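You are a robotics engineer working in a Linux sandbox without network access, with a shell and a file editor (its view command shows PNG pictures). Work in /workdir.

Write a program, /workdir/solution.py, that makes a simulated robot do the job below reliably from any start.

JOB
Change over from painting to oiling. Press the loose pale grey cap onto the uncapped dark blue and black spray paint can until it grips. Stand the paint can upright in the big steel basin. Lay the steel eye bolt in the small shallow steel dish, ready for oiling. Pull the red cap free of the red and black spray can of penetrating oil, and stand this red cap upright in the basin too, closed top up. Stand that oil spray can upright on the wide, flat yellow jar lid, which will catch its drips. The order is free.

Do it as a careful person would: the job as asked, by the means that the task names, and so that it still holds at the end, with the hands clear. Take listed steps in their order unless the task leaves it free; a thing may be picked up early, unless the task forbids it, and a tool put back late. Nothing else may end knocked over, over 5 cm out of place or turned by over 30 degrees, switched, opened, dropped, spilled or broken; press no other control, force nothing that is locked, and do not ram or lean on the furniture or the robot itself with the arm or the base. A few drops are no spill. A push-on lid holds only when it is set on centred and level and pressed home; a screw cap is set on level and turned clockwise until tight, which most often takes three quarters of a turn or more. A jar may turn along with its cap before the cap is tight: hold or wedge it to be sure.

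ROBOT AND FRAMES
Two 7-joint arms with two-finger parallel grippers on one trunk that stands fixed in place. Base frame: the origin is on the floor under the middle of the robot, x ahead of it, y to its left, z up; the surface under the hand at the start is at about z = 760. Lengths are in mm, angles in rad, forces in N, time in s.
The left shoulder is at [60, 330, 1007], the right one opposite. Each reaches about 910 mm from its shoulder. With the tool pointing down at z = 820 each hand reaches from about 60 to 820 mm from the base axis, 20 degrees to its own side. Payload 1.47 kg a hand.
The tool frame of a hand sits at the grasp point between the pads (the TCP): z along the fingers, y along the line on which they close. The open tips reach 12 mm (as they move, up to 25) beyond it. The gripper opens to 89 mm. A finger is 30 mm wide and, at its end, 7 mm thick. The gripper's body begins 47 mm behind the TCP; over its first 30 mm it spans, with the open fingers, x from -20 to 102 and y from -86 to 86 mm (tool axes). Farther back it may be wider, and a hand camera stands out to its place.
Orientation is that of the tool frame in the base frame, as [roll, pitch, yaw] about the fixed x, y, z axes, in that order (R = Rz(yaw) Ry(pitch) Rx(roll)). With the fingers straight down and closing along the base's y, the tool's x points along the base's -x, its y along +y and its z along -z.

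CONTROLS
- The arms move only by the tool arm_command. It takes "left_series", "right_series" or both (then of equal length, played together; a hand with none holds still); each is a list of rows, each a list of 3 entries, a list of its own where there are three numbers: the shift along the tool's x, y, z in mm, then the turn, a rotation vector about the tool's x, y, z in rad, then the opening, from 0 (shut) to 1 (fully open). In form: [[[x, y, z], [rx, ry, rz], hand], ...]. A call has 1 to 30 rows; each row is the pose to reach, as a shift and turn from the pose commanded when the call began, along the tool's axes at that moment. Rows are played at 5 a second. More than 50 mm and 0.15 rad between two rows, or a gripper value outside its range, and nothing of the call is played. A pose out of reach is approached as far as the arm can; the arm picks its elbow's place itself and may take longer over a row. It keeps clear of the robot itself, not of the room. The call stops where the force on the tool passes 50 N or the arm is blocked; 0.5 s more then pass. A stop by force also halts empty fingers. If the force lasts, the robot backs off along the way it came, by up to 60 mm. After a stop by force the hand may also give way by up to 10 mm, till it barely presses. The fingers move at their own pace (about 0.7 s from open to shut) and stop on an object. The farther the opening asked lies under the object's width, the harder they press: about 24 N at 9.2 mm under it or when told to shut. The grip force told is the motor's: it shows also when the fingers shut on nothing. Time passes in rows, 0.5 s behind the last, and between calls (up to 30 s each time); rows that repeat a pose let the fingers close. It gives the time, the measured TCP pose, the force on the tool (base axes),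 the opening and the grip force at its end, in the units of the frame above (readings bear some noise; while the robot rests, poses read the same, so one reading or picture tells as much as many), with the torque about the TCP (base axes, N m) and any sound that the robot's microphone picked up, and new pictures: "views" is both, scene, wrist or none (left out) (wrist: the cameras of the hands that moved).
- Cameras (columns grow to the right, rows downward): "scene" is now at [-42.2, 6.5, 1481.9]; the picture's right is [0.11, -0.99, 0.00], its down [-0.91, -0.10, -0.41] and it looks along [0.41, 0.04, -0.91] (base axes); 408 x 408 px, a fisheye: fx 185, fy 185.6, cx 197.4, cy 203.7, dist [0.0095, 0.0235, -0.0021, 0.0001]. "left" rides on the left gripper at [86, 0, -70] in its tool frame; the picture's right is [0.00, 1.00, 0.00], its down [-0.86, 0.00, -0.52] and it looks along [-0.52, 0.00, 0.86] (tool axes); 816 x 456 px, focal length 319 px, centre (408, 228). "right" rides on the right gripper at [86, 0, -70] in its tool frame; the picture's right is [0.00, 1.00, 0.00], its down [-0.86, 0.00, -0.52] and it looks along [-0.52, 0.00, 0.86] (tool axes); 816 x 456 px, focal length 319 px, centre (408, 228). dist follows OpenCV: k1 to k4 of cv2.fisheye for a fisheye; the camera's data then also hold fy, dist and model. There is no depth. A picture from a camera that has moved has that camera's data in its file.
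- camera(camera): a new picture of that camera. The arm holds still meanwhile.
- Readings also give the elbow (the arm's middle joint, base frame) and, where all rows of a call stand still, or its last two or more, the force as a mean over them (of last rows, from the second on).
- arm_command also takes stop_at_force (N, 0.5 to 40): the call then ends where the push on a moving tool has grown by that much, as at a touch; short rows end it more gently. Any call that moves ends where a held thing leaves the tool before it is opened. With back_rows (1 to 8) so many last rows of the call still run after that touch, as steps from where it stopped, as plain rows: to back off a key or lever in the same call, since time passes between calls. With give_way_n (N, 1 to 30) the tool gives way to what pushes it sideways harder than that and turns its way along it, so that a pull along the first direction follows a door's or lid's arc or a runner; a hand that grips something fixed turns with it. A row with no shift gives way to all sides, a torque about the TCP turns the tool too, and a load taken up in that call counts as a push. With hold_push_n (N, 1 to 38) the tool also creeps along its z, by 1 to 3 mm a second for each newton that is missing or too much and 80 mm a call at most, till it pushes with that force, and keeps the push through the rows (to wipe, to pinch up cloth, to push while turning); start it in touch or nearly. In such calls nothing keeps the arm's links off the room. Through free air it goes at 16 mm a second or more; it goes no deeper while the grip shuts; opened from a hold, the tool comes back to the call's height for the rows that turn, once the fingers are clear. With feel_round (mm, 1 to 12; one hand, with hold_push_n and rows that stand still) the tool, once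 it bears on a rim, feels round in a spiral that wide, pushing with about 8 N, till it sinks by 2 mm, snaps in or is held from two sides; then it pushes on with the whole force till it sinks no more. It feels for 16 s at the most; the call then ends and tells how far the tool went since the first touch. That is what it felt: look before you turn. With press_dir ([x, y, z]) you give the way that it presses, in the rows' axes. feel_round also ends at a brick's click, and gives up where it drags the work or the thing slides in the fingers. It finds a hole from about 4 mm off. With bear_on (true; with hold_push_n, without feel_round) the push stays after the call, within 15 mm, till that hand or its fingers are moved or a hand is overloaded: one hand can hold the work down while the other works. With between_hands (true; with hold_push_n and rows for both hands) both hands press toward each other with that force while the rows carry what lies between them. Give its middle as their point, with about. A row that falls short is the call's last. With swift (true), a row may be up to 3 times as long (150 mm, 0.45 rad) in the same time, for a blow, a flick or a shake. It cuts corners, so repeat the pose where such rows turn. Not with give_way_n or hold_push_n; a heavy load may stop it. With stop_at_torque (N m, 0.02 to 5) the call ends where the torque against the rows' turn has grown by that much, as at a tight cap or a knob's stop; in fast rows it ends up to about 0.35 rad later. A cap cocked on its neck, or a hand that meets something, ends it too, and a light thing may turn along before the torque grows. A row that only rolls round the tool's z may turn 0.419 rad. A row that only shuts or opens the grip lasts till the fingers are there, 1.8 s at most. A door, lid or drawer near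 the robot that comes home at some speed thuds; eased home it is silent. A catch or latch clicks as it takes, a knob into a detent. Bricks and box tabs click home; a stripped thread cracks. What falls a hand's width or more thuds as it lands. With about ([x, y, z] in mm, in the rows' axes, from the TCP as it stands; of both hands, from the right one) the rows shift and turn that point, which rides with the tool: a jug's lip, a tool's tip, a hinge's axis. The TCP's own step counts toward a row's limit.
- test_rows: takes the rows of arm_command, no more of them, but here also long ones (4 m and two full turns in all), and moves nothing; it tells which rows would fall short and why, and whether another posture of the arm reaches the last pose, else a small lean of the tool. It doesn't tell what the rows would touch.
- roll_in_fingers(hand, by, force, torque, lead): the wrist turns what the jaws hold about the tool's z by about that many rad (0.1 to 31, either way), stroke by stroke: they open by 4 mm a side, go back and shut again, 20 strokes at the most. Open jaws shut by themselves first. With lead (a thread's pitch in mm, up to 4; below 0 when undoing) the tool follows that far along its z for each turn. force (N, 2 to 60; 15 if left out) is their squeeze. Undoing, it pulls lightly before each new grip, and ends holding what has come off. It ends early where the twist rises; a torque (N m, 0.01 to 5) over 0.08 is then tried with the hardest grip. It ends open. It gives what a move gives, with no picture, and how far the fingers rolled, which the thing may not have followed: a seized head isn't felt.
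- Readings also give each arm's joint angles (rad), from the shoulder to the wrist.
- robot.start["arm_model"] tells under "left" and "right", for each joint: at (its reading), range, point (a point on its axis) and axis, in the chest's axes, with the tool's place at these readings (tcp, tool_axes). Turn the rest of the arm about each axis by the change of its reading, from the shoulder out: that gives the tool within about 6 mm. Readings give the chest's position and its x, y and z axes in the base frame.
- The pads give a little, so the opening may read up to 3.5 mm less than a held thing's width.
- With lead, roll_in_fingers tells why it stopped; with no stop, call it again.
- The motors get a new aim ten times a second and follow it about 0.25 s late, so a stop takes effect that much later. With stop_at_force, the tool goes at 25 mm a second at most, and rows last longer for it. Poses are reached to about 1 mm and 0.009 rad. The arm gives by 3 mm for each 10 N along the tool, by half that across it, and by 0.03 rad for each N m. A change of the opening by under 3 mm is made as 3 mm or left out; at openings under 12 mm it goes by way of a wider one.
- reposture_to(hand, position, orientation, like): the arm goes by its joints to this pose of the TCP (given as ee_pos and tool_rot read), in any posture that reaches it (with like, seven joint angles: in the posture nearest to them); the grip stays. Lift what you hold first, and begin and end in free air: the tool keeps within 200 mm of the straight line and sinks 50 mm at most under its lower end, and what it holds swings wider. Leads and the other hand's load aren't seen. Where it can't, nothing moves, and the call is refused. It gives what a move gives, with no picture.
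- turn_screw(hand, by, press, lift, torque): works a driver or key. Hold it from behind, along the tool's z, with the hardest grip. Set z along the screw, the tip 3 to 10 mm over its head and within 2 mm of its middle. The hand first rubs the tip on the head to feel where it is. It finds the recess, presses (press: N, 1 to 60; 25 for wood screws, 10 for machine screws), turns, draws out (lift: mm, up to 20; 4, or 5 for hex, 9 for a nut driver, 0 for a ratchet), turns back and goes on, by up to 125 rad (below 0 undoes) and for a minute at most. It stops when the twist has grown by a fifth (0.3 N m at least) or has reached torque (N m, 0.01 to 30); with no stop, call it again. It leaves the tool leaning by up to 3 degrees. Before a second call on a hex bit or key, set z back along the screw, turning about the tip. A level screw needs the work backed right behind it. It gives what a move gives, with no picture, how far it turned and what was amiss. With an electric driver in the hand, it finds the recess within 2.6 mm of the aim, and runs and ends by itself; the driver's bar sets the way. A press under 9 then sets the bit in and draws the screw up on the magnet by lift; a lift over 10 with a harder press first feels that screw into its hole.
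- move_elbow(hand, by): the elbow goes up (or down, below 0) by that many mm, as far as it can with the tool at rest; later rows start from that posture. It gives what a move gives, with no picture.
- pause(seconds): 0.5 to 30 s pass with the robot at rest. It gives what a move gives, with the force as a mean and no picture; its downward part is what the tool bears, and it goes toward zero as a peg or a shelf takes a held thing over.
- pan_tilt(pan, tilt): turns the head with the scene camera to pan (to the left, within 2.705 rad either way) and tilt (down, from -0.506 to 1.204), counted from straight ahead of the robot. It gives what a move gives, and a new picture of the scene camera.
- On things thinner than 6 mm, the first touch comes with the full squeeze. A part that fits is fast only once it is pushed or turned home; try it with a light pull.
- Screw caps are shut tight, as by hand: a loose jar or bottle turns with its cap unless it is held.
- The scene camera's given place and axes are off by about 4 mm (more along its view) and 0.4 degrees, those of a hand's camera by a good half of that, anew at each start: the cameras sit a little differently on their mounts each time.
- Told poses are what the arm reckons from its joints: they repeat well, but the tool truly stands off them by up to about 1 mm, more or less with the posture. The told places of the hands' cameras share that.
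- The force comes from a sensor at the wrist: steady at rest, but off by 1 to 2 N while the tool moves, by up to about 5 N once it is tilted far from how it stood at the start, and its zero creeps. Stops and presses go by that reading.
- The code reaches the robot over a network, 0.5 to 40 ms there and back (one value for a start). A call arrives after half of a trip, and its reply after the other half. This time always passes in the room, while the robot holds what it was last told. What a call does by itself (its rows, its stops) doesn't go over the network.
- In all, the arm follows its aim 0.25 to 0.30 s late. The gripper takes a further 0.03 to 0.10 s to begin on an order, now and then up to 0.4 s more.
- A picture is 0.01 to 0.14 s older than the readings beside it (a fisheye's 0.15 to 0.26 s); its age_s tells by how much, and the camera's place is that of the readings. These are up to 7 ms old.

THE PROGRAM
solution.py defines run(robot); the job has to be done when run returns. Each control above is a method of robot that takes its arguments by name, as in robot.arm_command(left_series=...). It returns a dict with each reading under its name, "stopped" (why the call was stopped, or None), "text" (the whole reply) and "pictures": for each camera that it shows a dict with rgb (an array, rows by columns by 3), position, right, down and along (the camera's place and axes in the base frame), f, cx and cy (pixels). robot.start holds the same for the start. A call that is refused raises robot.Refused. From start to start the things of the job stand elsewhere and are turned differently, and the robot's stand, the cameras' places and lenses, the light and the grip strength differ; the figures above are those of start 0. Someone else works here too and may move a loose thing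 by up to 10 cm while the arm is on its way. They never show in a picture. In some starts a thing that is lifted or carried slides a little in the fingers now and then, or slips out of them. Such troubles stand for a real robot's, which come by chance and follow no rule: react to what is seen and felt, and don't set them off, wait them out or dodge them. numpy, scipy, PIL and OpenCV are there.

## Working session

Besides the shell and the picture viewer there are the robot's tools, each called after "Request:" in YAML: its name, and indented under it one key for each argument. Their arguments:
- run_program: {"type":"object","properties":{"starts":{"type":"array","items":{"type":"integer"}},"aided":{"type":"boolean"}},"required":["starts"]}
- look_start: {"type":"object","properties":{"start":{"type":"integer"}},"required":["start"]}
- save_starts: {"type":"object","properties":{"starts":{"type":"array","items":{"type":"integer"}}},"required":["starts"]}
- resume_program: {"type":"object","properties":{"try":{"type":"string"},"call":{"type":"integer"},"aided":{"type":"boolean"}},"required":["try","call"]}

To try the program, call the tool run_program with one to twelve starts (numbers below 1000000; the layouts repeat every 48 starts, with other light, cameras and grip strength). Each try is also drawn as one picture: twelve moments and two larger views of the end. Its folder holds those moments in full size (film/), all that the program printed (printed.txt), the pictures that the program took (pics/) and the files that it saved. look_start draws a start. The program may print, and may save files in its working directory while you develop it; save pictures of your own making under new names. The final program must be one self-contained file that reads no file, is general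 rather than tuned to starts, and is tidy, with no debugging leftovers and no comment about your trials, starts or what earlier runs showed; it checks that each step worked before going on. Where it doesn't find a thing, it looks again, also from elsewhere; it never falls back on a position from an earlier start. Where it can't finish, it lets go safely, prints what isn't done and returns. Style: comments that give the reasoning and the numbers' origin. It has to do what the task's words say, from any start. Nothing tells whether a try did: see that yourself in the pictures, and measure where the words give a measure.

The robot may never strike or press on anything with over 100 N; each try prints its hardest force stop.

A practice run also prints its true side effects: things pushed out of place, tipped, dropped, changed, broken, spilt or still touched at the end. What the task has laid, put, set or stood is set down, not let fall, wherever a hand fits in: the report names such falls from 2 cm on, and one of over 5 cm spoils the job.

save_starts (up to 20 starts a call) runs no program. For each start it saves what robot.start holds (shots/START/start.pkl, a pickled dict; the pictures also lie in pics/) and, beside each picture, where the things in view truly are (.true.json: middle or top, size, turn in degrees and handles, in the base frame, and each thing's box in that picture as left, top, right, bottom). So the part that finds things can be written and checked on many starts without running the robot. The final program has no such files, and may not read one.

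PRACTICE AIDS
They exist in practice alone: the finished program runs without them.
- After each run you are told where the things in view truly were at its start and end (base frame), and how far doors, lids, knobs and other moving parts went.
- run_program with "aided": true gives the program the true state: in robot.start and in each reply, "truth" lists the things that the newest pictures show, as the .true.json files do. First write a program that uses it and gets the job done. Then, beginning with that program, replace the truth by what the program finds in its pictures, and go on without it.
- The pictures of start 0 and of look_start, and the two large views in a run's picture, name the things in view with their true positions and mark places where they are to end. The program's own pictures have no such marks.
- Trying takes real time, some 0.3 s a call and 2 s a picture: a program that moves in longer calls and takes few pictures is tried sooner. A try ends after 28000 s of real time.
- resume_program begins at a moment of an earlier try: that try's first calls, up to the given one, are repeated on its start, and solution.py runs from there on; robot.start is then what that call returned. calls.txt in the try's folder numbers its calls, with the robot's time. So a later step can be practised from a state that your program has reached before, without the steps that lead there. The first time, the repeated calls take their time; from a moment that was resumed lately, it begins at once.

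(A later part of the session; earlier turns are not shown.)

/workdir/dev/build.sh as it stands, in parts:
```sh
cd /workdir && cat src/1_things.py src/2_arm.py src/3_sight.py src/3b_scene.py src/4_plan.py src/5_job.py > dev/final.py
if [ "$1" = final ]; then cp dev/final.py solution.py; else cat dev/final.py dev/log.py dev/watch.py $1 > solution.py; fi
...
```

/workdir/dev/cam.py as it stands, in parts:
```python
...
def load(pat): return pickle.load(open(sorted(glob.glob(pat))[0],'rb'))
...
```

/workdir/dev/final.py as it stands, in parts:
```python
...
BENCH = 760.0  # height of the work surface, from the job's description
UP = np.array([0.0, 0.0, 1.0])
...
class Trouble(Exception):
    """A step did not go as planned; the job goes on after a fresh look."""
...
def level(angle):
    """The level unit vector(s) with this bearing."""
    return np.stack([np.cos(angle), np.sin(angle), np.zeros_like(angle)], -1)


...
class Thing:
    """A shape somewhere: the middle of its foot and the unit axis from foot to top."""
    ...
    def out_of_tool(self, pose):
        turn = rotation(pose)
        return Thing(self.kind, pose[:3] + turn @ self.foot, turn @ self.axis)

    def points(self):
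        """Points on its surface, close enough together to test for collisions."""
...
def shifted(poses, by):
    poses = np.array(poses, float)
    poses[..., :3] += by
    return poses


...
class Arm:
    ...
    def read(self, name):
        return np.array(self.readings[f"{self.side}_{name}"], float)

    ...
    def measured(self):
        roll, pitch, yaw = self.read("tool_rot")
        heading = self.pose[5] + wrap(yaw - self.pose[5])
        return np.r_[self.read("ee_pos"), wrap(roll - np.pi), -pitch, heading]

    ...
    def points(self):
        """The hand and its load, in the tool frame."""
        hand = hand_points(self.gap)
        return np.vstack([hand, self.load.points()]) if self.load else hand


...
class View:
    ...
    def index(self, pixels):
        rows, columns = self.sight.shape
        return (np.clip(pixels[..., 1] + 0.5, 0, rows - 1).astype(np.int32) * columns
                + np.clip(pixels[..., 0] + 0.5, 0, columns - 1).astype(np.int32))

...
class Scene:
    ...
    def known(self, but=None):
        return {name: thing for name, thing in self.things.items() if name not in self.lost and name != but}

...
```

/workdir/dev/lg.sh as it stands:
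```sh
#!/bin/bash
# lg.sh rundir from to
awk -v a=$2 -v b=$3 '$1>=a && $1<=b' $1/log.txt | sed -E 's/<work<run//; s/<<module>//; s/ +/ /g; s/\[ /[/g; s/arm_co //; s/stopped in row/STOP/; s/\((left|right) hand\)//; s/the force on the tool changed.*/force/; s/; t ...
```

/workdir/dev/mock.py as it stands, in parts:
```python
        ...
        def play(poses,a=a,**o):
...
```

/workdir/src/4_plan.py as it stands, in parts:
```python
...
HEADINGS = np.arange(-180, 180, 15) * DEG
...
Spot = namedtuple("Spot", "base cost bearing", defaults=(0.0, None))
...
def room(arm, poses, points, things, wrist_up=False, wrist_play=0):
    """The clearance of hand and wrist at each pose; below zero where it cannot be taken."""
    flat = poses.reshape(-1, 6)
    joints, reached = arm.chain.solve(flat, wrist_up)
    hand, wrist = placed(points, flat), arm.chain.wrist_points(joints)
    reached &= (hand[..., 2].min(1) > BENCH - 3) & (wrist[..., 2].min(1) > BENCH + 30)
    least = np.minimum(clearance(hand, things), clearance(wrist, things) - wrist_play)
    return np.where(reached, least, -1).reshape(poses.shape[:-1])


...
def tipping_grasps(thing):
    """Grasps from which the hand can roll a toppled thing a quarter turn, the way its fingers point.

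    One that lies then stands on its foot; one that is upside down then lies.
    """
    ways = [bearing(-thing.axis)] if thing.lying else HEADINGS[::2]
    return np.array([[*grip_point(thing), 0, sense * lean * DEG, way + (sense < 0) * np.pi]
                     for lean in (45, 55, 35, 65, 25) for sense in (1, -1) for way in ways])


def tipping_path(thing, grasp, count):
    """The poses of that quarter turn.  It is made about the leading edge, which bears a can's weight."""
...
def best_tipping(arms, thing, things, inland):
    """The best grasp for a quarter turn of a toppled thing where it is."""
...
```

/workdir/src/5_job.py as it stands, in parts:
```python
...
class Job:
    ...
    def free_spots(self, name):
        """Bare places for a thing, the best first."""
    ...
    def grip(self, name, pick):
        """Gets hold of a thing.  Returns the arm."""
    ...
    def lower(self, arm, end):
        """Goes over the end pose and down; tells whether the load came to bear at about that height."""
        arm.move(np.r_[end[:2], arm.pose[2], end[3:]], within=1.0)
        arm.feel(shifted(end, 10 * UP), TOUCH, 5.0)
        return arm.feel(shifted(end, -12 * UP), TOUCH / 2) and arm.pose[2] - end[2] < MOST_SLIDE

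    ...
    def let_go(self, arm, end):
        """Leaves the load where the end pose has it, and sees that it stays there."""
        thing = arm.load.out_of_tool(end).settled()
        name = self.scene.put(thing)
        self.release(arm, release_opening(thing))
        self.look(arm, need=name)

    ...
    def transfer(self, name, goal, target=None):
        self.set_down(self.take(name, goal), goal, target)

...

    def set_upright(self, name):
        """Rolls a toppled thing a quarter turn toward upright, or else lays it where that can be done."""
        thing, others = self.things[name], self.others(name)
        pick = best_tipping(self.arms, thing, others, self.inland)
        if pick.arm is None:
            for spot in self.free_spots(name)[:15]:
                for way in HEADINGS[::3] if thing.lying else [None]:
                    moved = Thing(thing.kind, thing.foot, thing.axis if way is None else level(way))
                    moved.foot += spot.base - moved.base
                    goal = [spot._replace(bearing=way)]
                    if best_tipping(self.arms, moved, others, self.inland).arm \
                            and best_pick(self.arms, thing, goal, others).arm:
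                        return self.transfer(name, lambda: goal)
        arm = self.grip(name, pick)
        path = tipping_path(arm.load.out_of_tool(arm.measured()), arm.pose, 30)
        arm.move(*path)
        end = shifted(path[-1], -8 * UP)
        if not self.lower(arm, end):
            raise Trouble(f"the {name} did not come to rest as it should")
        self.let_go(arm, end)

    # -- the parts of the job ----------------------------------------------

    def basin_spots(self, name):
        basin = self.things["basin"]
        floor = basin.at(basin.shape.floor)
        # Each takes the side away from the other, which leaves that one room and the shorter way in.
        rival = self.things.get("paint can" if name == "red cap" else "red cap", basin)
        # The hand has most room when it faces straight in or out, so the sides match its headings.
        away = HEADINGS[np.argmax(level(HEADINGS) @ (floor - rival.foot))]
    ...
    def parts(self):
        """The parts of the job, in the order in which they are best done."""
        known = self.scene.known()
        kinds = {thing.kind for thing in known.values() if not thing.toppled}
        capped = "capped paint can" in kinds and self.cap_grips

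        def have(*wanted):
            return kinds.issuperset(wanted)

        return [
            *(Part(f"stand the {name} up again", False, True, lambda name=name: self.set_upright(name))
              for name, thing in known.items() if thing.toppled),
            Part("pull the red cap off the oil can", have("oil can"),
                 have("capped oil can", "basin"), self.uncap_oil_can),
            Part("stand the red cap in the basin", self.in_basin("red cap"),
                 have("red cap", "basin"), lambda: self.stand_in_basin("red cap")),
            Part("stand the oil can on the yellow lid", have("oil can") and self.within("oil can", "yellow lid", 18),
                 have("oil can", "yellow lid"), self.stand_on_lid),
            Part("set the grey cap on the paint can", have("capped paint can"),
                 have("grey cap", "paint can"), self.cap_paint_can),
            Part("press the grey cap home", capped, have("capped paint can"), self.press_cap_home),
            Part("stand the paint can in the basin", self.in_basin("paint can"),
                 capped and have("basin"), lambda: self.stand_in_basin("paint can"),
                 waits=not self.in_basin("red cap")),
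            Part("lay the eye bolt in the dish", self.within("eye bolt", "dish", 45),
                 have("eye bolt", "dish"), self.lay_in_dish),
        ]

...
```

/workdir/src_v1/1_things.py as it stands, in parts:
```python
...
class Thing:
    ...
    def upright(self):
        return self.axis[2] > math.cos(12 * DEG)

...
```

Request:
run_program:
  starts: [4]
  aided: true

```text
start 4: the program ran to its end; ended at 764 s after 522 calls; force stops 0; side effects: none; picture: runs/033_start4/film.png
truly, at the start (base frame, mm): spray can middle [827.0, 92.0, 849.0], turned -1.0 degrees; steel basin middle [570.0, -280.0, 797.0], turned -90.0 degrees; eye bolt middle [484.0, 205.0, 764.0], turned -96.0 degrees; steel parts dish middle [539.0, 508.0, 781.0], turned 15.0 degrees; penetrating oil can middle [688.0, 8.0, 841.0], turned -144.0 degrees; lid middle [688.0, 8.0, 913.0], turned -144.0 degrees; yellow jar lid middle [680.0, 300.0, 768.0], turned -90.0 degrees; lid middle [500.0, -50.0, 786.0], turned -90.0 degrees
truly, at the end (base frame, mm): spray can middle [590.0, -245.0, 853.0], turned -30.0 degrees; steel basin middle [570.0, -280.0, 797.0], turned -90.0 degrees; eye bolt middle [542.0, 509.0, 778.0], turned 15.0 degrees; steel parts dish middle [539.0, 508.0, 781.0], turned 15.0 degrees; penetrating oil can middle [682.0, 299.0, 857.0], turned -114.0 degrees; lid middle [537.0, -298.0, 787.0], turned 62.0 degrees; yellow jar lid middle [680.0, 300.0, 768.0], turned -90.0 degrees; lid middle [590.0, -245.0, 937.0], turned 11.0 degrees
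truly, parts that move: top middle drawer unit drawer slides from 0 (shut) to 455 (open) mm: 0 at the start, 0 to 0 on the way, 0 at the end; green motor shaft turns from 0 (shut) to 360 (open) degrees: -0 at the start, -0 to -0 on the way, -0 at the end; second middle drawer unit drawer slides from 0 (shut) to 455 (open) mm: 0 at the start, 0 to 0 on the way, 0 at the end; blue pliers handle turns from 0 (shut) to 32 (open) degrees: 0 at the start, 0 to 0 on the way, 0 at the end; red pliers handle turns from 0 (shut) to 32 (open) degrees: -0 at the start, -0 to -0 on the way, -0 at the end; third middle drawer unit drawer slides from 0 (shut) to 455 (open) mm: 0 at the start, 0 to 0 on the way, 0 at the end; top left drawer unit drawer slides from 0 (shut) to 455 (open) mm: 0 at the start, 0 to 0 on the way, 0 at the end; parts case lid turns from 0 (shut) to 115 (open) degrees: -0 at the start, -0 to -0 on the way, -0 at the end
TOPPLE red cap None (array([580.,  60., 760.]), array([0., 0., 1.]))
TOPPLE red cap None (array([593.2,  29.6, 793.1]), array([ 0.5, -0.9,  0. ]))
TOPPLE red cap None (array([631.3, -35.1, 805.6]), array([ 0.,  0., -1.]))
TOPPLE grey cap None (array([514.4, -19. , 793.8]), array([0.5, 0.9, 0. ]))
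TOPPLE grey cap None (array([554.6,  51.9, 811.3]), array([ 0.,  0., -1.]))
FORGOT ('red cap', 'grey cap')
Next: stand the grey cap up again
  the red cap has moved
Next: stand the red cap up again
Next: stand the grey cap up again
  the left arm fell short of its aim
  there is no place for the grey cap
Next: stand the red cap up again
Next: stand the grey cap up again
Next: stand the red cap up again
Next: stand the grey cap up again
Next: stand the red cap up again
Next: stand the grey cap up again
  the red cap has moved
Next: stand the red cap up again
Next: stand the red cap in the basin
Next: set the grey cap on the paint can
Next: stand the paint can in the basin
Next: lay the eye bolt in the dish
UNDONE []
```

```bash
cd /workdir; grep -nE "##|FIND" runs/033_start4/log.txt | sed -E 's/array//g; s/ +/ /g' | cut -c1-170 | tail -60
```

```text
17:12 FIND basin 750 4 ('basin', ([ 568.5, -280. , 760. ]), ([0., 0., 1.])) 0.75 cpu1.3
18:12 FIND dish 750 4 ('dish', ([539.5, 505. , 760. ]), ([0., 0., 1.])) 0.48 cpu1.0
19:12 FIND yellow lid 750 4 ('yellow lid', ([683.5, 296.5, 760. ]), ([0., 0., 1.])) 0.70 cpu0.6
20:12 FIND oil can 750 4 ('capped oil can', ([691. , 5.5, 760. ]), ([0., 0., 1.])) 0.53 cpu3.5
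21:12 FIND paint can 750 4 ('paint can', ([834. , 90.5, 760. ]), ([0., 0., 1.])) 0.39 cpu3.6
22:12 FIND grey cap 750 4 ('grey cap', ([501., -50., 760.]), ([0., 0., 1.])) 0.74 cpu0.7
23:12 FIND eye bolt 750 4 ('eye bolt', ([489.5, 230.9, 764. ]), ([-0.1, -1. , 0. ])) 0.55 cpu1.4
159:117 ## TOPPLE red cap None (([580., 60., 760.]), ([0., 0., 1.]))
187:139 ## TOPPLE red cap None (([593.2, 29.6, 793.1]), ([ 0.5, -0.9, 0. ]))
210:157 FIND eye bolt 130.0 1 ('eye bolt', ([475., 195., 764.]), ([0.1, 1. , 0. ])) 0.35 cpu0.1
212:157 ## TOPPLE red cap None (([631.3, -35.1, 805.6]), ([ 0., 0., -1.]))
238:177 ## TOPPLE grey cap None (([514.4, -19. , 793.8]), ([0.5, 0.9, 0. ]))
262:195 ## TOPPLE grey cap None (([554.6, 51.9, 811.3]), ([ 0., 0., -1.]))
263:195 ## FORGOT ('red cap', 'grey cap')
278:205 FIND red cap 300 4 ('red cap', ([634.8, -32.5, 760. ]), ([0., 0., 1.])) 0.61 cpu2.3
279:205 FIND grey cap 300 4 ('grey cap', ([560.1, 50.9, 811. ]), ([ 0., 0., -1.])) 0.56 cpu2.0
280:205 ## Next: stand the grey cap up again
289:211 ## the red cap has moved
290:211 ## Next: stand the red cap up again
320:233 ## Next: stand the grey cap up again
328:239 FIND grey cap 130.0 1 ('grey cap', ([558.1, 55.9, 760. ]), ([0., 0., 1.])) 0.56 cpu0.0
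332:241 FIND grey cap 130.0 1 ('grey cap', ([558.1, 55.9, 760. ]), ([0., 0., 1.])) 0.53 cpu0.0
337:244 FIND grey cap 130.0 1 ('grey cap', ([557.6, 48.4, 760. ]), ([0., 0., 1.])) 0.41 cpu0.0
344:249 ## the left arm fell short of its aim
345:249 ## there is no place for the grey cap
358:259 FIND grey cap 300 2 ('grey cap', ([561.7, 134.2, 793. ]), ([ 0., -1., 0.])) 0.60 cpu1.0
359:259 ## Next: stand the red cap up again
383:277 ## Next: stand the grey cap up again
414:300 ## Next: stand the red cap up again
446:324 ## Next: stand the grey cap up again
478:348 ## Next: stand the red cap up again
507:369 ## Next: stand the grey cap up again
536:392 ## the red cap has moved
537:392 ## Next: stand the red cap up again
564:413 ## Next: stand the red cap in the basin
596:436 ## Next: set the grey cap on the paint can
632:463 ## Next: stand the paint can in the basin
667:489 ## Next: lay the eye bolt in the dish
710:522 ## UNDONE []
```

```bash
cd /workdir; dev/lg.sh runs/033_start4 211 277 200 | grep -v " camera "
```

```text
211 V060 cpu0.2 red c=0.63/1.0 grey =0.34/1.0 | ERR 
211 ## the red cap has moved
211 ## Next: stand the red cap up again
212 t328.7 l 8 move<park<travel<approach [573.8 122.2 1140.2] [0. 30. -120.] F [-0.8 0.1 0. ] gap 88.8 0.1 - 
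213 t330.8 l repost 0 reposture<park<travel<approach<grip [419.5 520.4 1140.5] [-0. 30. 0.] F [-0.2 -0.3 -0.6] gap 88.8 0.0 - 
214 t334.2 r 14 move<travel<approach<grip [603.8 -50.3 1001.8] [0. 20. 30.] F [-1. 0.1 -0.1] gap 88.8 0.1 - 
215 V061 cpu0.2 basin=0.60/0.6 yello=0.59/0.3 red c=0.61/1.0 grey =0.68/1.0 eye b=0.43/1.0 | ERR 
216 t335.8 r 4 move<approach<grip<take [604.6 -51.6 878.8] [0. 20. 30.] F [-0.6 0.6 0.2] gap 88.8 0.1 - 
217 V062 cpu0.2 red c=0.38/1.0 grey =0.57/0.9 | ERR 
218 t336.7 r 1 move<approach<grip<take [615.2 -46.4 845.8] [0. 20. 30.] F [-0.9 -0.3 0.7] gap 88.8 0.0 - 
219 V063 cpu0.1 red c=0.47/1.0 grey =0.55/0.7 | ERR 
220 t337.6 r 1 move<approach<grip<take [616.9 -44.3 837.9] [0. 20. 30.] F [-0.8 0.2 0. ] gap 88.8 0.0 - 
221 t340.4 r 11 feel<approach<grip<take [632.7 -34.8 789.1] [0. 20. 30.] F [-1. -0.3 -0.3] gap 88.8 0.1 - 
222 V064 cpu0.2 red c=0.48/0.8 grey =0.43/0.3 | ERR 
223 t342.2 r 1 set_opening<grip<take<transfer [632.8 -35.1 789.2] [0. 20. 30.] F [-0.8 -0.4 0.3] gap 60.0 16.1 - 
224 t344.0 r 2 move<take<transfer<set_upright [632.3 -34.2 816.2] [0. 20. 30.] F [-0.3 -0.2 0.2] gap 60.0 15.8 red cap 
225 t346.0 r 7 move<carry<bring<set_down [552. -59.1 817. ] [0. 20. 30.] F [-1.2 -0.4 -0.1] gap 60.0 15.8 red cap 
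226 V065 cpu0.1 grey =0.43/0.9 | ERR 
227 t346.9 r 1 move<lower<set_down<transfer [552. -59.3 817. ] [0. 20. 30.] F [-0.8 -0.6 0. ] gap 60.0 16.3 red cap 
228 t348.3 r 4 feel<lower<set_down<transfer [551.9 -58.7 799.1] [0. 20. 30.] F [-0.1 -0.1 0.2] gap 60.0 16.2 red cap 
229 t350.2 r 11 feel<lower<set_down<transfer [552. -58.5 789.2] [0. 20. 30.] F [-0.6 -0.6 0.6] gap 60.0 16.2 red cap STOP 7 : force
230 V066 cpu0.1 grey =0.40/0.6 | ERR 
231 t351.3 r 1 set_opening<release<let_go<set_down [552. -58.6 789.2] [0. 20. 30.] F [-0.4 -0.6 0.4] gap 80.4 0.0 - 
232 t352.6 r 3 move<release<let_go<set_down [523.2 -75.2 877.9] [0. 20. 30.] F [-0.2 -0.1 0.3] gap 80.4 0.1 - 
233 V067 cpu0.2 red c=0.37/1.0 grey =0.47/0.9 eye b=0.05/0.3 | ERR 
233 ## Next: stand the grey cap up again
234 t355.5 r 8 move<park<travel<approach [523. -75.1 1140. ] [-0. 30. 30.] F [-0.3 -0.3 0.4] gap 88.8 0.0 - 
235 t357.1 r repost 0 reposture<park<travel<approach<grip [419.3 -520.9 1139.7] [0. 30. -0.] F [-0.4 -1.1 -0.2] gap 88.8 0.1 - 
236 t360.4 l 14 move<travel<approach<grip [524.8 21.3 1004.8] [0. 35. 90.] F [0. -0.1 0. ] gap 88.8 0.1 - 
237 V068 cpu0.2 yello=0.65/0.7 oil c=0.42/0.2 paint=0.49/0.3 red c=0.60/1.0 grey =0.59/1.0 eye b=0.43/1.0 | ERR 
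238 t362.0 l 4 move<approach<grip<set_upright [557. -0.9 869.2] [0. 35. 90.] F [-0.2 -0.9 -0.3] gap 88.8 0.0 - 
239 FIND grey cap 130.0 1 ('grey cap', array([558.1, 55.9, 760. ]), array([0., 0., 1.])) 0.56 cpu0.0
239 V069 cpu0.3 red c=0.42/0.8 grey =0.29/1.0 eye b=0.05/0.3 | ERR 
240 t363.9 l 1 move<approach<grip<set_upright [558.4 21. 840.6] [0. 35. 90.] F [-0.1 -0.4 -0.1] gap 88.8 0.1 - 
241 FIND grey cap 130.0 1 ('grey cap', array([558.1, 55.9, 760. ]), array([0., 0., 1.])) 0.53 cpu0.0
241 V070 cpu0.3 red c=0.54/0.5 grey =0.27/1.0 eye b=0.04/0.3 | ERR 
242 t365.1 l 1 move<approach<grip<set_upright [557.9 25.2 834.1] [0. 35. 90.] F [-0.2 -0.8 -0.2] gap 88.8 0.0 - 
243 t367.9 l 11 feel<approach<grip<set_upright [557.9 55.3 791.2] [0. 35. 90.] F [-0.1 -0.7 -0.2] gap 88.8 0.0 - 
244 FIND grey cap 130.0 1 ('grey cap', array([557.6, 48.4, 760. ]), array([0., 0., 1.])) 0.41 cpu0.0
244 V071 cpu0.2 grey =0.25/0.7 eye b=0.05/0.3 | ERR 
245 t369.3 l 1 set_opening<grip<set_upright<<lambda> [558. 55.3 791.1] [0. 35. 90.] F [-0.1 -0.7 -0.2] gap 65.2 28.1 - 
246 t374.2 l 22 move<set_upright<<lambda><attempt [558.7 100.7 801.4] [-0. -34. 90.] F [0.1 0.9 3.4] gap 65.2 28.0 grey cap 
247 t376.2 l 7 move<set_upright<<lambda><attempt [558.8 111.2 797.6] [-0. -53. 90.] F [-1.5 0.4 8.3] gap 65.2 27.9 grey cap 
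248 t376.9 l 1 move<set_upright<<lambda><attempt [559.4 111.6 798. ] [-0. -54. 90.] F [-5.1 -2.1 19.2] gap 65.2 28.0 grey cap 
249 t377.7 l 1 move<set_upright<<lambda><attempt [559.5 111.7 798.7] [-0. -54. 90.] F [-6.2 -3. 28.5] gap 65.2 28.1 grey cap 
249 ## the left arm fell short of its aim
249 ## there is no place for the grey cap
250 t379.0 l 3 feel<empty_hands<attempt<work [560.2 111.9 797.8] [-0. -53. 90.] F [-2.1 0.5 2.4] gap 65.2 28.0 grey cap STOP 3 : force
251 t379.9 l 1 set_opening<release<empty_hands<attempt [560.3 112. 797.7] [-0. -53. 91.] F [-0.7 0.5 -1. ] gap 80.4 0.0 - 
252 t381.1 l 3 move<release<empty_hands<attempt [558.4 188.1 854.2] [-0. -53. 91.] F [-0.8 0.7 -1.1] gap 80.4 0.0 - 
253 t386.0 l 22 move<travel<survey<attempt [518.4 211.7 1101.6] [-0. 7. 29.] F [-0.7 0.1 -0.2] gap 80.4 0.1 - 
254 t389.0 l 8 move<travel<survey<attempt [500.3 221.6 1140.7] [-0. 35. 0.] F [-0.1 0.2 -0.8] gap 80.4 0.0 - 
255 V072 cpu0.2 basin=0.78/0.7 dish=0.51/1.0 yello=0.66/0.8 oil c=0.50/1.0 paint=0.53/0.4 red c=0.61/1.0 eye b=0.48/1.0 | ERR basin:2 dish:2 yellow lid:1 paint can:2 eye bolt:1 oil can:0 red cap:1 
256 t390.6 l 1 move<park<travel<survey [499.8 221.6 1140.4] [-0. 30. 0.] F [0.1 -0.2 -0.7] gap 88.8 0.1 - 
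257 t392.3 l repost 0 reposture<park<travel<survey<attempt [419.5 519.9 1139.7] [0. 30. -0.] F [-0.1 -0.2 -0.7] gap 88.8 0.1 - 
258 t395.3 r 8 move<travel<survey<attempt [499.4 -220.7 1140.5] [-0. 35. 0.] F [-0.2 -0.7 -0.1] gap 88.8 0.1 - 
259 V073 cpu0.2 basin=0.85/1.0 yello=0.68/0.8 oil c=0.41/0.3 paint=0.48/0.4 red c=0.56/1.0 eye b=0.59/1.0 | ERR basin:1 yellow lid:3 paint can:2 eye bolt:3 red cap:2 
259 FIND grey cap 300 2 ('grey cap', array([561.7, 134.2, 793. ]), array([0., -1., 0.])) 0.60 cpu1.0
259 ## Next: stand the red cap up again
260 t399.4 r 9 move<travel<approach<grip [557. -78.6 1003.6] [0. -25. 0.] F [-1.2 -1. 0.3] gap 88.8 0.0 - 
261 V074 cpu0.2 basin=0.76/0.5 red c=0.58/0.6 grey =0.48/0.5 eye b=0.48/1.0 | ERR basin:1 eye bolt:2 red cap:2 grey cap:3 
262 t401.0 r 4 move<approach<grip<set_upright [588.9 -59.7 876.1] [0. -25. 0.] F [-0.5 -0.9 0.5] gap 88.8 0.1 - 
263 V075 cpu0.2 basin=0.52/0.3 red c=0.58/1.0 grey =0.52/0.9 | ERR basin:1 red cap:2 grey cap:3 
264 t402.8 r 1 move<approach<grip<set_upright [575.4 -58.8 843.6] [0. -25. 0.] F [-0.5 -0.5 0.5] gap 88.8 0.1 - 
265 V076 cpu0.2 basin=0.44/0.3 red c=0.48/1.0 grey =0.45/0.6 | ERR red cap:1 grey cap:3 
266 t403.8 r 1 move<approach<grip<set_upright [572.8 -58.9 836.9] [0. -25. 0.] F [-0.4 -0.5 0. ] gap 88.8 0.1 - 
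267 t406.6 r 11 feel<approach<grip<set_upright [551.2 -58.9 790. ] [0. -25. 0.] F [-0.3 -0.5 -0.5] gap 88.8 0.0 - 
268 V077 cpu0.1 red c=0.40/1.0 | ERR red cap:6 
269 t408.5 r 1 set_opening<grip<set_upright<<lambda> [551.1 -58.7 790. ] [0. -25. 0.] F [-1.4 -1.2 2.3] gap 60.4 18.4 - 
270 t413.4 r 22 move<set_upright<<lambda><attempt [506.3 -59.1 802.5] [-0. 43. 0.] F [0.2 -0.7 0.5] gap 60.4 17.2 red cap 
271 t415.5 r 7 move<set_upright<<lambda><attempt [493.5 -58.8 797. ] [-1. 65. 1.] F [0.1 -0.8 0.1] gap 60.4 17.8 red cap 
272 t416.3 r 1 move<lower<set_upright<<lambda> [493.6 -58.8 797.1] [-1. 65. 1.] F [0.4 -1.1 0.2] gap 60.4 17.7 red cap 
273 t417.0 r 1 feel<lower<set_upright<<lambda> [493.6 -58.7 799. ] [-1. 65. 1.] F [0.4 -1. 0.1] gap 60.4 17.8 red cap 
274 t418.5 r 11 feel<lower<set_upright<<lambda> [493.6 -58.5 793.9] [-0. 65. 1.] F [0.4 -0.8 0.8] gap 60.4 17.8 red cap STOP 5 : force
275 t419.5 r 1 set_opening<release<let_go<set_upright [493.5 -58.6 793.7] [-0. 65. 1.] F [0.2 -0.8 0.5] gap 79.6 0.1 - 
276 t420.6 r 3 move<release<let_go<set_upright [407.7 -59.3 833.9] [0. 65. 0.] F [0.3 -0.6 0.2] gap 79.6 0.1 - 
277 V078 cpu0.4 basin=0.41/0.4 yello=0.50/0.6 red c=0.56/1.0 grey =0.50/1.0 eye b=0.07/0.3 | ERR basin:1 yellow lid:6 grey cap:5 red cap:2 
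277 ## Next: stand the grey cap up again
```

```bash
cd /workdir; dev/lg.sh runs/033_start4 277 413 170 | grep -v " camera " | grep -vE "park|travel|move<approach" | awk 'NR%1==0' | cut -c1-170
```

```text
277 V078 cpu0.4 basin=0.41/0.4 yello=0.50/0.6 red c=0.56/1.0 grey =0.50/1.0 eye b=0.07/0.3 | ERR basin:1 yellow lid:6 grey cap:5 red cap:2 
277 ## Next: stand the grey cap up again
281 V079 cpu0.2 dish=0.43/1.0 yello=0.68/0.7 oil c=0.49/0.8 paint=0.49/0.4 grey =0.44/1.0 eye b=0.41/1.0 | ERR dish:4 yellow lid:1 paint can:2 eye bolt:5 oil can:0 grey c
283 V080 cpu0.2 yello=0.51/0.4 grey =0.41/1.0 eye b=0.41/1.0 | ERR yellow lid:1 eye bolt:4 grey cap:1 
285 V081 cpu0.2 yello=0.48/0.4 grey =0.40/1.0 eye b=0.41/0.9 | ERR yellow lid:1 eye bolt:5 grey cap:2 
287 t437.7 l 11 feel<approach<grip<take [561.2 109.3 792.8] [-0. -0. -89.] F [-0.1 0. -0.3] gap 88.8 0.0 - 
288 V082 cpu0.2 grey =0.50/0.9 eye b=0.35/0.7 | ERR eye bolt:6 grey cap:1 
289 t439.0 l 1 set_opening<grip<take<transfer [561.2 109.3 793. ] [-0. -0. -89.] F [-0.1 -0.2 -0.1] gap 64.8 27.7 - 
290 t439.9 l 2 move<take<transfer<set_upright [561.4 109.1 820.6] [-0. -0. -89.] F [-0.3 0.1 -0.6] gap 64.8 27.5 grey cap 
291 t442.3 l 9 move<carry<bring<set_down [518.7 59.6 821. ] [0. -0. -44.] F [-0.2 0. -0.2] gap 64.8 27.9 grey cap 
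292 V083 cpu0.1 red c=0.57/0.5 | ERR red cap:2 LOAD [-2.1 -0.4 -0. ] tilt 89.9 
293 t443.2 l 1 move<lower<set_down<transfer [518.8 59.6 820.9] [0. -0. -44.] F [-0.3 -0.1 -0.2] gap 64.8 27.4 grey cap 
294 t444.0 l 1 move<lower<set_down<transfer [519.7 59.7 821. ] [0. -0. -43.] F [-0.4 0.1 0. ] gap 64.8 27.1 grey cap 
295 t445.3 l 4 feel<lower<set_down<transfer [519.5 60. 803. ] [0. -0. -43.] F [0. -0.3 -0.3] gap 64.8 27.4 grey cap 
296 t447.2 l 11 feel<lower<set_down<transfer [519.9 59.8 793.1] [0. -0. -43.] F [-0.2 -0.2 0.3] gap 64.8 26.8 grey cap STOP 7 : force
297 V084 cpu0.1 red c=0.59/0.4 | ERR red cap:2 LOAD [-2.1 -0.7 -0.1] tilt 89.9 
298 t448.3 l 1 set_opening<release<let_go<set_down [519.9 59.8 793. ] [0. -0. -43.] F [-0.2 -0.2 -0.2] gap 79.6 0.1 - 
299 t450.3 l 3 move<release<let_go<set_down [519.8 59.2 887. ] [0. -0. -43.] F [-0.4 0.2 0.1] gap 79.6 0.1 - 
300 V085 cpu0.3 yello=0.56/0.6 red c=0.49/0.8 grey =0.48/1.0 eye b=0.31/0.5 | ERR yellow lid:2 eye bolt:6 red cap:3 grey cap:2 
300 ## Next: stand the red cap up again
304 V086 cpu0.2 basin=0.74/0.5 red c=0.54/1.0 grey =0.51/1.0 eye b=0.49/1.0 | ERR basin:1 eye bolt:2 red cap:1 grey cap:4 
306 V087 cpu0.3 basin=0.47/0.3 red c=0.57/1.0 grey =0.47/1.0 eye b=0.25/0.5 | ERR eye bolt:2 red cap:3 grey cap:5 
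308 V088 cpu0.2 red c=0.55/1.0 grey =0.45/1.0 | ERR red cap:3 grey cap:6 
311 t466.6 r 11 feel<approach<grip<take [501.6 -64.6 792.4] [-0. -0. 0.] F [-1.2 -0.5 0.7] gap 88.8 0.0 - 
312 V089 cpu0.2 red c=0.57/0.8 grey =0.54/0.5 | ERR red cap:2 grey cap:6 
313 t468.5 r 1 set_opening<grip<take<transfer [501.6 -64.6 792.4] [-0. -0. 0.] F [-1.6 -0.5 0.4] gap 60.0 15.8 - 
314 t469.4 r 2 move<take<transfer<set_upright [502.2 -64.1 821.4] [-0. 0. 0.] F [-1.2 -0.1 0.2] gap 60.0 16.1 red cap 
315 t473.8 r 19 move<carry<bring<set_down [612.2 -0.8 820.6] [-0. -0. 45.] F [-1.3 -0.9 0.4] gap 60.0 16.6 red cap 
316 V090 cpu0.1 grey =0.37/0.6 | ERR grey cap:6 LOAD [0.7 1.3 0.3] tilt 90.0 
317 t474.7 r 1 move<lower<set_down<transfer [611.8 -0.7 820.8] [-0. -0. 45.] F [-1.1 -1. 0.6] gap 60.0 16.9 red cap 
318 t475.5 r 1 move<lower<set_down<transfer [611.2 1.4 821.1] [-0. -0. 46.] F [-0.8 -0.8 0.7] gap 60.0 16.2 red cap 
319 t476.8 r 4 feel<lower<set_down<transfer [610.8 1.3 803.2] [-0. -0. 46.] F [-1.2 0.1 0.2] gap 60.0 16.2 red cap 
320 t478.8 r 11 feel<lower<set_down<transfer [610.8 1.2 792.4] [-0. -0. 46.] F [-0.7 -0.4 0.8] gap 60.0 16.4 red cap STOP 7 : force
321 V091 cpu0.1 grey =0.42/0.4 | ERR grey cap:6 LOAD [1.1 1.8 0.5] tilt 90.0 
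322 t480.1 r 1 set_opening<release<let_go<set_down [610.8 1.2 792.3] [-0. -0. 46.] F [-1.1 -0.4 0.6] gap 80.0 0.0 - 
323 t481.2 r 3 move<release<let_go<set_down [609.6 1.5 887.4] [-0. -0. 46.] F [-0.9 -0.4 0.2] gap 80.0 0.2 - 
324 V092 cpu0.3 red c=0.58/1.0 grey =0.44/0.8 eye b=0.05/0.3 | ERR grey cap:4 red cap:3 
324 ## Next: stand the grey cap up again
328 V093 cpu0.3 dish=0.47/0.4 yello=0.68/0.8 oil c=0.50/0.5 red c=0.56/0.4 grey =0.51/1.0 eye b=0.43/1.0 | ERR dish:4 yellow lid:2 eye bolt:3 oil can:2 grey cap:2 red cap
330 V094 cpu0.2 yello=0.58/0.6 red c=0.54/0.4 grey =0.47/1.0 eye b=0.46/0.7 | ERR yellow lid:1 eye bolt:2 grey cap:2 red cap:3 
332 V095 cpu0.2 yello=0.51/0.4 red c=0.54/0.4 grey =0.46/1.0 eye b=0.33/0.7 | ERR yellow lid:1 eye bolt:4 grey cap:1 red cap:3 
335 t497.9 l 11 feel<approach<grip<take [517.6 54.8 792.6] [-0. 0. -43.] F [-0.6 0. -0.3] gap 88.8 0.0 - 
336 V096 cpu0.3 red c=0.70/0.3 grey =0.51/0.9 eye b=0.14/0.5 | ERR grey cap:1 red cap:3 
337 t499.4 l 1 set_opening<grip<take<transfer [517.6 54.9 792.6] [-0. 0. -43.] F [-0.4 0. -0.2] gap 65.6 27.7 - 
338 t500.3 l 2 move<take<transfer<set_upright [517.1 54.7 820.6] [0. -0. -43.] F [-0.6 -0.1 -0.2] gap 65.6 28.2 grey cap 
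339 t503.3 l 12 move<carry<bring<set_down [522.7 -62.2 846.9] [0. 0. -44.] F [-0.6 0.2 0. ] gap 65.6 28.1 grey cap 
340 V097 cpu0.1 red c=0.49/1.0 | ERR red cap:2 LOAD [-0.6 -0.4 0.7] tilt 89.7 
341 t504.2 l 1 move<lower<set_down<transfer [522.5 -61.9 846.9] [0. 0. -44.] F [-0.5 0. -0.2] gap 65.6 28.0 grey cap 
342 t505.0 l 1 move<lower<set_down<transfer [520.7 -61. 847.8] [-0. 0. -45.] F [-0.5 0. 0.1] gap 65.6 28.2 grey cap 
343 t507.3 l 9 feel<lower<set_down<transfer [520.7 -60.2 802.1] [-0. 0. -45.] F [-1. -0.1 -0.2] gap 65.6 27.2 grey cap 
344 t509.3 l 11 feel<lower<set_down<transfer [520.5 -60.3 792.1] [-0. 0. -45.] F [0. -0.2 0. ] gap 65.6 28.1 grey cap STOP 7 : force
345 V098 cpu0.1 red c=0.45/0.5 | ERR red cap:2 LOAD [0.1 -0.9 0.5] tilt 90.0 
346 t510.4 l 1 set_opening<release<let_go<set_down [520.5 -60.3 792.1] [-0. 0. -45.] F [-0.2 0. -0.4] gap 79.6 0.1 - 
347 t511.5 l 3 move<release<let_go<set_down [520.6 -60.2 887.2] [0. 0. -45.] F [-0.4 0. 0.2] gap 79.6 0.0 - 
348 V099 cpu0.2 yello=0.53/0.5 red c=0.54/1.0 grey =0.45/1.0 | ERR yellow lid:1 red cap:4 grey cap:1 
348 ## Next: stand the red cap up again
350 V100 cpu0.2 dish=0.40/0.6 yello=0.64/0.5 oil c=0.53/0.4 paint=0.50/1.0 red c=0.61/1.0 grey =0.46/0.5 eye b=0.47/1.0 | ERR dish:5 yellow lid:1 paint can:2 eye bolt:5 o
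352 V101 cpu0.3 yello=0.55/0.4 paint=0.33/0.3 red c=0.66/1.0 grey =0.38/0.4 eye b=0.54/1.0 | ERR yellow lid:1 paint can:2 eye bolt:5 red cap:2 grey cap:3 
354 V102 cpu0.2 yello=0.37/0.3 paint=0.34/0.3 red c=0.53/1.0 grey =0.44/0.4 eye b=0.49/1.0 | ERR eye bolt:6 red cap:2 grey cap:3 
357 t522.8 l 11 feel<approach<grip<take [608.4 -0.8 791.9] [0. -0. -134.] F [-0.4 -0.2 -0.1] gap 88.4 0.0 - 
358 V103 cpu0.2 red c=0.51/0.9 grey =0.41/0.4 | ERR red cap:2 grey cap:3 
359 t524.7 l 1 set_opening<grip<take<transfer [608.7 -0.9 792.9] [0. -0. -134.] F [-0.7 0.4 2.7] gap 59.6 16.3 - 
360 t525.6 l 2 move<take<transfer<set_upright [608. -0.7 820.3] [0. -0. -134.] F [-0.4 -0.3 -0.1] gap 59.6 15.8 red cap 
361 t529.2 l 15 move<carry<bring<set_down [579.1 60.6 820.1] [0. 0. -43.] F [-0.7 0. 0.1] gap 59.6 16.0 red cap 
362 V104 cpu0.2 yello=0.45/0.5 grey =0.35/0.5 eye b=0.04/0.3 | ERR yellow lid:1 grey cap:3 LOAD [1.7 -0.7 -0.2] tilt 89.9 
363 t530.2 l 1 move<lower<set_down<transfer [579.4 60.5 820.4] [0. 0. -43.] F [-0.7 -0.1 0.2] gap 59.6 15.8 red cap 
364 t531.5 l 4 feel<lower<set_down<transfer [579.4 60.2 801.9] [0. 0. -43.] F [-0.2 -0.1 0.2] gap 59.6 15.8 red cap 
365 t533.4 l 11 feel<lower<set_down<transfer [579.1 60.5 792.9] [0. 0. -43.] F [0. -0.5 -0.2] gap 59.6 17.0 red cap STOP 7 : force
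366 V105 cpu0.2 grey =0.24/0.3 | ERR grey cap:3 LOAD [1.7 -0.6 -1. ] tilt 89.9 
367 t534.5 l 1 set_opening<release<let_go<set_down [579. 60.5 792.9] [0. 0. -43.] F [0. -0.4 -0.5] gap 79.6 0.1 - 
368 t535.7 l 3 move<release<let_go<set_down [578.9 61.2 887.4] [0. 0. -43.] F [-0.3 0.1 -0.2] gap 79.6 0.0 - 
369 V106 cpu0.2 yello=0.60/0.8 oil c=0.44/0.3 red c=0.68/1.0 grey =0.48/1.0 eye b=0.40/1.0 | ERR yellow lid:1 eye bolt:3 oil can:2 grey cap:2 red cap:2 
369 ## Next: stand the grey cap up again
373 V107 cpu0.3 basin=0.61/0.3 yello=0.62/0.8 oil c=0.44/0.3 paint=0.39/0.3 red c=0.64/1.0 grey =0.55/1.0 eye b=0.51/1.0 | ERR yellow lid:5 eye bolt:6 grey cap:3 red cap:
375 V108 cpu0.2 red c=0.62/1.0 grey =0.54/1.0 | ERR grey cap:4 red cap:6 
377 V109 cpu0.2 red c=0.56/1.0 grey =0.54/1.0 | ERR grey cap:3 red cap:4 
380 t552.2 r 11 feel<approach<grip<set_upright [527.9 -57.4 792.7] [0. 35. 133.] F [-1.2 -0.3 -0.4] gap 88.8 0.2 - 
381 V110 cpu0.2 red c=0.50/0.5 grey =0.54/0.8 | ERR grey cap:3 red cap:5 
382 t553.3 r 1 set_opening<grip<set_upright<<lambda> [528.5 -58.4 792.6] [0. 35. 133.] F [-0.9 0. -0.2] gap 64.8 27.4 - 
383 t558.3 r 22 move<set_upright<<lambda><attempt [494.3 -21.6 805.5] [0. -33. 133.] F [-0.6 -1.2 -0.1] gap 64.8 27.7 grey cap 
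384 t560.2 r 7 move<set_upright<<lambda><attempt [485.7 -11.6 800.7] [-0. -55. 133.] F [0.2 -2.4 3.7] gap 64.8 27.3 grey cap 
385 t561.0 r 1 move<lower<set_upright<<lambda> [485.7 -11.6 800.6] [-0. -55. 133.] F [1.1 -2.1 3.1] gap 64.8 27.6 grey cap 
386 t561.8 r 1 move<lower<set_upright<<lambda> [485.4 -12. 800.3] [-0. -54. 133.] F [1.3 -3.5 7.7] gap 64.8 27.5 grey cap 
387 t562.5 r 1 move<lower<set_upright<<lambda> [485.7 -11.6 800. ] [-1. -54. 133.] F [2. -3.6 10.1] gap 64.8 27.7 grey cap 
388 t563.4 r 1 feel<lower<set_upright<<lambda> [484.9 -11.5 801.4] [-0. -55. 133.] F [3.3 -3. 9. ] gap 64.8 27.7 grey cap 
389 t564.3 r 11 feel<lower<set_upright<<lambda> [484.6 -11.3 801.2] [-0. -55. 133.] F [-0.3 -1.5 0.4] gap 64.8 27.6 grey cap STOP 2 : force
390 t565.2 r 1 set_opening<release<let_go<set_upright [484.6 -11.3 801.3] [-0. -55. 133.] F [-0.2 -1.6 0.1] gap 79.6 0.0 - 
391 t566.4 r 3 move<release<let_go<set_upright [431.6 45.1 855.9] [-0. -55. 133.] F [-0.4 -1.6 0.6] gap 79.6 0.0 - 
392 V111 cpu0.4 basin=0.51/1.0 paint=0.28/0.9 red c=0.47/1.0 grey =0.31/1.0 | ERR basin:9 paint can:4 red cap:5 grey cap:4 
392 ## the red cap has moved
392 ## Next: stand the red cap up again
396 V112 cpu0.2 basin=0.70/1.0 paint=0.47/1.0 red c=0.56/1.0 grey =0.74/0.8 | ERR basin:3 paint can:4 red cap:2 grey cap:2 
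398 V113 cpu0.2 yello=0.51/0.3 paint=0.41/0.4 red c=0.65/1.0 grey =0.56/0.9 | ERR yellow lid:5 paint can:4 red cap:3 grey cap:4 
400 V114 cpu0.2 paint=0.37/0.4 red c=0.57/1.0 grey =0.60/0.9 | ERR paint can:4 red cap:3 grey cap:4 
402 t586.0 r 11 feel<approach<grip<set_upright [570.9 64.5 793.8] [0. 65. -43.] F [0.2 -1.7 0.6] gap 88.8 0.0 - 
403 V115 cpu0.3 paint=0.33/0.3 red c=0.54/1.0 grey =0.52/0.3 | ERR paint can:4 red cap:4 grey cap:4 
404 t588.0 r 1 set_opening<grip<set_upright<<lambda> [570.7 64.6 793.7] [0. 65. -43.] F [0.3 -1.8 0.2] gap 60.0 18.8 - 
405 t593.0 r 22 move<set_upright<<lambda><attempt [606.4 33. 803.3] [0. -3. -43.] F [-0.8 -0.3 0. ] gap 60.0 17.9 red cap 
406 t594.9 r 7 move<set_upright<<lambda><attempt [616. 23.3 797.4] [0. -25. -42.] F [-1.2 -0.5 0.5] gap 60.0 18.4 red cap 
407 t595.7 r 1 move<lower<set_upright<<lambda> [615.9 22.8 796.9] [0. -25. -43.] F [-1.1 -0.4 0.2] gap 60.0 18.3 red cap 
408 t596.4 r 1 move<lower<set_upright<<lambda> [615.4 23.8 796.2] [-0. -25. -43.] F [-0.9 0.1 0.6] gap 60.0 18.5 red cap 
409 t597.2 r 1 feel<lower<set_upright<<lambda> [615.5 24.2 798.2] [-0. -25. -43.] F [-1.2 -0.2 0. ] gap 60.0 18.6 red cap 
410 t598.6 r 11 feel<lower<set_upright<<lambda> [615.7 24.2 793.5] [-0. -25. -43.] F [-0.8 -0.1 0.7] gap 60.0 18.5 red cap STOP 4 : force
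411 t599.5 r 1 set_opening<release<let_go<set_upright [615.7 24.1 793.4] [-0. -25. -43.] F [-0.9 -0.5 0.2] gap 80.4 0.1 - 
412 t601.0 r 3 move<release<let_go<set_upright [645.8 -2.9 879.7] [-0. -25. -43.] F [-0.5 -0.6 0.1] gap 80.4 0.2 - 
413 V116 cpu0.2 yello=0.60/0.8 oil c=0.46/0.5 red c=0.53/1.0 grey =0.50/0.8 eye b=0.41/1.0 | ERR yellow lid:3 eye bolt:4 oil can:3 grey cap:1 red cap:3 
413 ## Next: stand the red cap in the basin
```

```bash
cd /workdir; python - <<'EOF'
import re
p='src/4_plan.py'; s=open(p).read()
s=s.replace("""    reached &= (hand[..., 2].min(1) > BENCH - 3) & (wrist[..., 2].min(1) > BENCH + 30)
""","""    lowest = np.where(points[:, 2] > -40, BENCH - 3, BENCH + 15)  # only the fingers may come near the bench
    reached &= (hand[..., 2] > lowest).all(1) & (wrist[..., 2].min(1) > BENCH + 30)
""")
s=s.replace("""for lean in (45, 55, 35, 65, 25) for sense in (1, -1) for way in ways])""","""for lean in (45, 55, 35, 65, 25) for sense in (1, -1) for way in ways])""")
open(p,'w').write(s)
p='src/5_job.py'; s=open(p).read()
old=s[s.index("    def set_upright(self, name):"):s.index("    # -- the parts of the job")]
new='''    def make_room_for_tipping(self, name):
        """Lays a toppled thing at the place, and in the direction, in which it is most easily rolled."""
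        thing, others = self.things[name], self.others(name)
        goals = []
        for spot in self.free_spots(name)[:20:2]:
            for way in HEADINGS[::3] if thing.lying else [None]:
                moved = Thing(thing.kind, thing.foot, thing.axis if way is None else level(way))
                moved.foot += spot.base - moved.base
                cost = best_tipping(self.arms, moved, others, self.inland).cost
                goals += [Spot(spot.base, cost + spot.cost / 2, way)] if np.isfinite(cost) else []
        self.transfer(name, lambda: goals)

    def set_upright(self, name):
        """Rolls a toppled thing a quarter turn toward upright."""
        pick = best_tipping(self.arms, self.things[name], self.others(name), self.inland)
        if pick.arm is None:
            return self.make_room_for_tipping(name)
        arm = self.grip(name, pick)
        path = tipping_path(arm.load.out_of_tool(arm.measured()), arm.pose, 30)
        end = shifted(path[-1], -8 * UP)
        # As the hand tilts its force reads up to 5 N off, and a can's weight of 4 N comes on to it.
        if arm.play(path, stop_at_force=12) or not self.lower(arm, end):
            raise Trouble(f"the {name} did not roll as it should")
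        self.let_go(arm, end)

'''
s=s.replace(old,new)
s=s.replace("""              for name, thing in known.items() if thing.toppled),""","""              for name in sorted(known) if known[name].toppled),""")
open(p,'w').write(s)
EOF
sed -n 1,200p dev/mock.py | cut -c1-200
```

```text
"""Kinematic stand-in: plans the whole job on true places, with random shoves."""
import sys, io, contextlib
from v2 import *
from tr import start, truth
NM={'paint':'paint can','oil':'capped oil can','grey':'grey cap','basin':'basin','dish':'dish','yellow':'yellow lid','bolt':'eye bolt'}
def layout(s):
    T=truth(s); out={}
    T.setdefault('grey',{'centre':np.array(T['basin']['centre'])+[-70,230,0]})
    for k,kind in NM.items():
        t=T[k]; c=np.array(t['centre'],float)
        if k=='bolt': ax=S.level(t['yaw']*S.DEG); c[2]=764; out[S.name_of(kind)]=S.Thing(kind,c-26.5*ax,ax)
        else: out[S.name_of(kind)]=S.Thing(kind,[c[0],c[1],760])
    return out
def run(s, seed=None, shoves=1, verbose=False, prep=None):
    rng=np.random.default_rng([s,seed or 0]); notes=[]
    class R:
        start=globals()['start'](s)
        class Refused(Exception): pass
    j=S.Job(R); j.things.update(layout(s))
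    j.scene.ground=[p[:2] for t in j.things.values() for p in t.points()]
    if prep: prep(j,rng)
    def upd(a):
        r=a.readings; r[a.side+'_ee_pos']=a.pose[:3].copy(); r[a.side+'_tool_rot']=[np.pi+a.pose[3],-a.pose[4],a.pose[5]]
        w=0
        if a.load: w=S.held_width(a.load)-1
        else:
            for t in j.things.values():
                if not t.shape.floor and min(np.linalg.norm(t.at(h)-a.pose[:3]) for h in np.linspace(0,t.shape.length,20))<30: w=S.held_width(t)-1
        r[a.side+'_finger_gap']=max(a.opening,w); r[a.side+'_contact_force']=[0,0,-3.0 if a.load and 'can' in a.load.kind else 0]
    for a in j.arms:
        a.wu=False
        def play(poses,a=a,**o):
            fn=[sys._getframe(k).f_code.co_name for k in (1,2,3)]
            ok=a.chain.solve(poses,a.wu,slack=20)[1]
            if not ok.all(): notes.append(f'unreach:{a.side[0]}:{"<".join(fn)}')
            a.pose=poses[-1].copy(); a.parked=False; upd(a)
            if fn[0]=='move':
                pts=S.placed(a.points(),poses); near=[t for t in j.things.values() if (t.shape.floor or S.apart(t.middle,poses).min()>45) and not (t.kind=='yellow lid' and a.load)]
                c=S.clearance(pts,near).min()
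                if c<2: notes.append(f'touch:{a.side[0]}:{"<".join(fn)}:{min(near,key=lambda t:S.clearance(pts,[t]).min()).kind}')
            a.heard.add('snap'); return None
        def reposture(pose,wrist_up=False,a=a): a.pose=pose.copy(); a.wu=wrist_up; a.parked=False; upd(a)
        a.play=play; a.reposture=reposture; a.call=lambda *x,**k:{}
    looks=[0]; when=sorted(rng.integers(3,38,shoves)) if seed is not None else []
    def look(arm):
        looks[0]+=1; j.scene.seen=set(j.things); j.scene.lost.clear()
        while when and looks[0]>=when[0]:
            when.pop(0)
            if j.left.opening<89 and j.left.wu: continue
            names=[n for n,t in j.things.items() if t.foot[2]<765 and not any(o is not t and o.foot[2]>764.5 and S.apart(o.middle,t.foot)<t.shape.radius for o in j.things.values())
                   and not (t.foot[2]>764.5) and min(S.apart(t.middle,a.pose) for a in j.arms)>60]
            if not names: continue
            n=names[rng.integers(len(names))]; t=j.things[n]
            for _ in range(50):
                m=S.Thing(t.kind,t.foot+rng.uniform(40,100)*S.level(rng.uniform(0,6.3)),t.axis)
                if all(S.apart(m.middle,o.middle)>max(m.shape.radius,42*(n=='eye bolt'))+max(o.shape.radius,42*(o.kind=='eye bolt'))+8 for o in j.others(n)) and j.inland(m.middle)>(20-m.shape.radius*0
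                    j.things[n]=m; print('  SHOVE',n,t.foot,m.foot); break
    j.scene.look=look; j.scene.search=lambda v:None
    def lower(arm,end): arm.move(np.r_[end[:2],arm.pose[2],end[3:]]); arm.pose=end.copy(); upd(arm); return True
    j.lower=lower
    out=io.StringIO()
    with contextlib.redirect_stdout(out): undone=j.work()
    txt=out.getvalue()
    if verbose: print(txt)
    return undone, txt, sorted(set(notes)), j
def one(a):
    try: u,t,n,j=run(*a)
    except Exception as e:
        import traceback; return a,['CRASH '+repr(e)[:80]+' '+'<'.join(f.name for f in traceback.extract_tb(e.__traceback__)[::-1][:4])],'',[]
    return a,u,t,n
if __name__=='__main__':
    from multiprocessing import Pool
    from collections import Counter
    seeds=[None] if sys.argv[1]=='0' else range(int(sys.argv[2]),int(sys.argv[3]))
    C=Counter(); N=Counter(); bad=0; rounds=Counter(); ex={}
    with Pool(2) as P:
        for a,u,t,n in P.imap(one,[(s,k,int(sys.argv[1])) for k in seeds for s in range(48)]):
            for l in set(t.splitlines()):
                if l.startswith('  ') and 'SHOVE' not in l and 'has moved' not in l: C[l]+=1; ex[l]=a
            for x in n: N[x]+=1; ex[x]=a
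            rounds[t.count('Next')]+=1
            if u:
                bad+=1
                if bad<12: print(a,u)
    print('bad',bad,sorted(rounds.items()))
    for k,v in (C+N).most_common(): print(v,k,ex[k])
```

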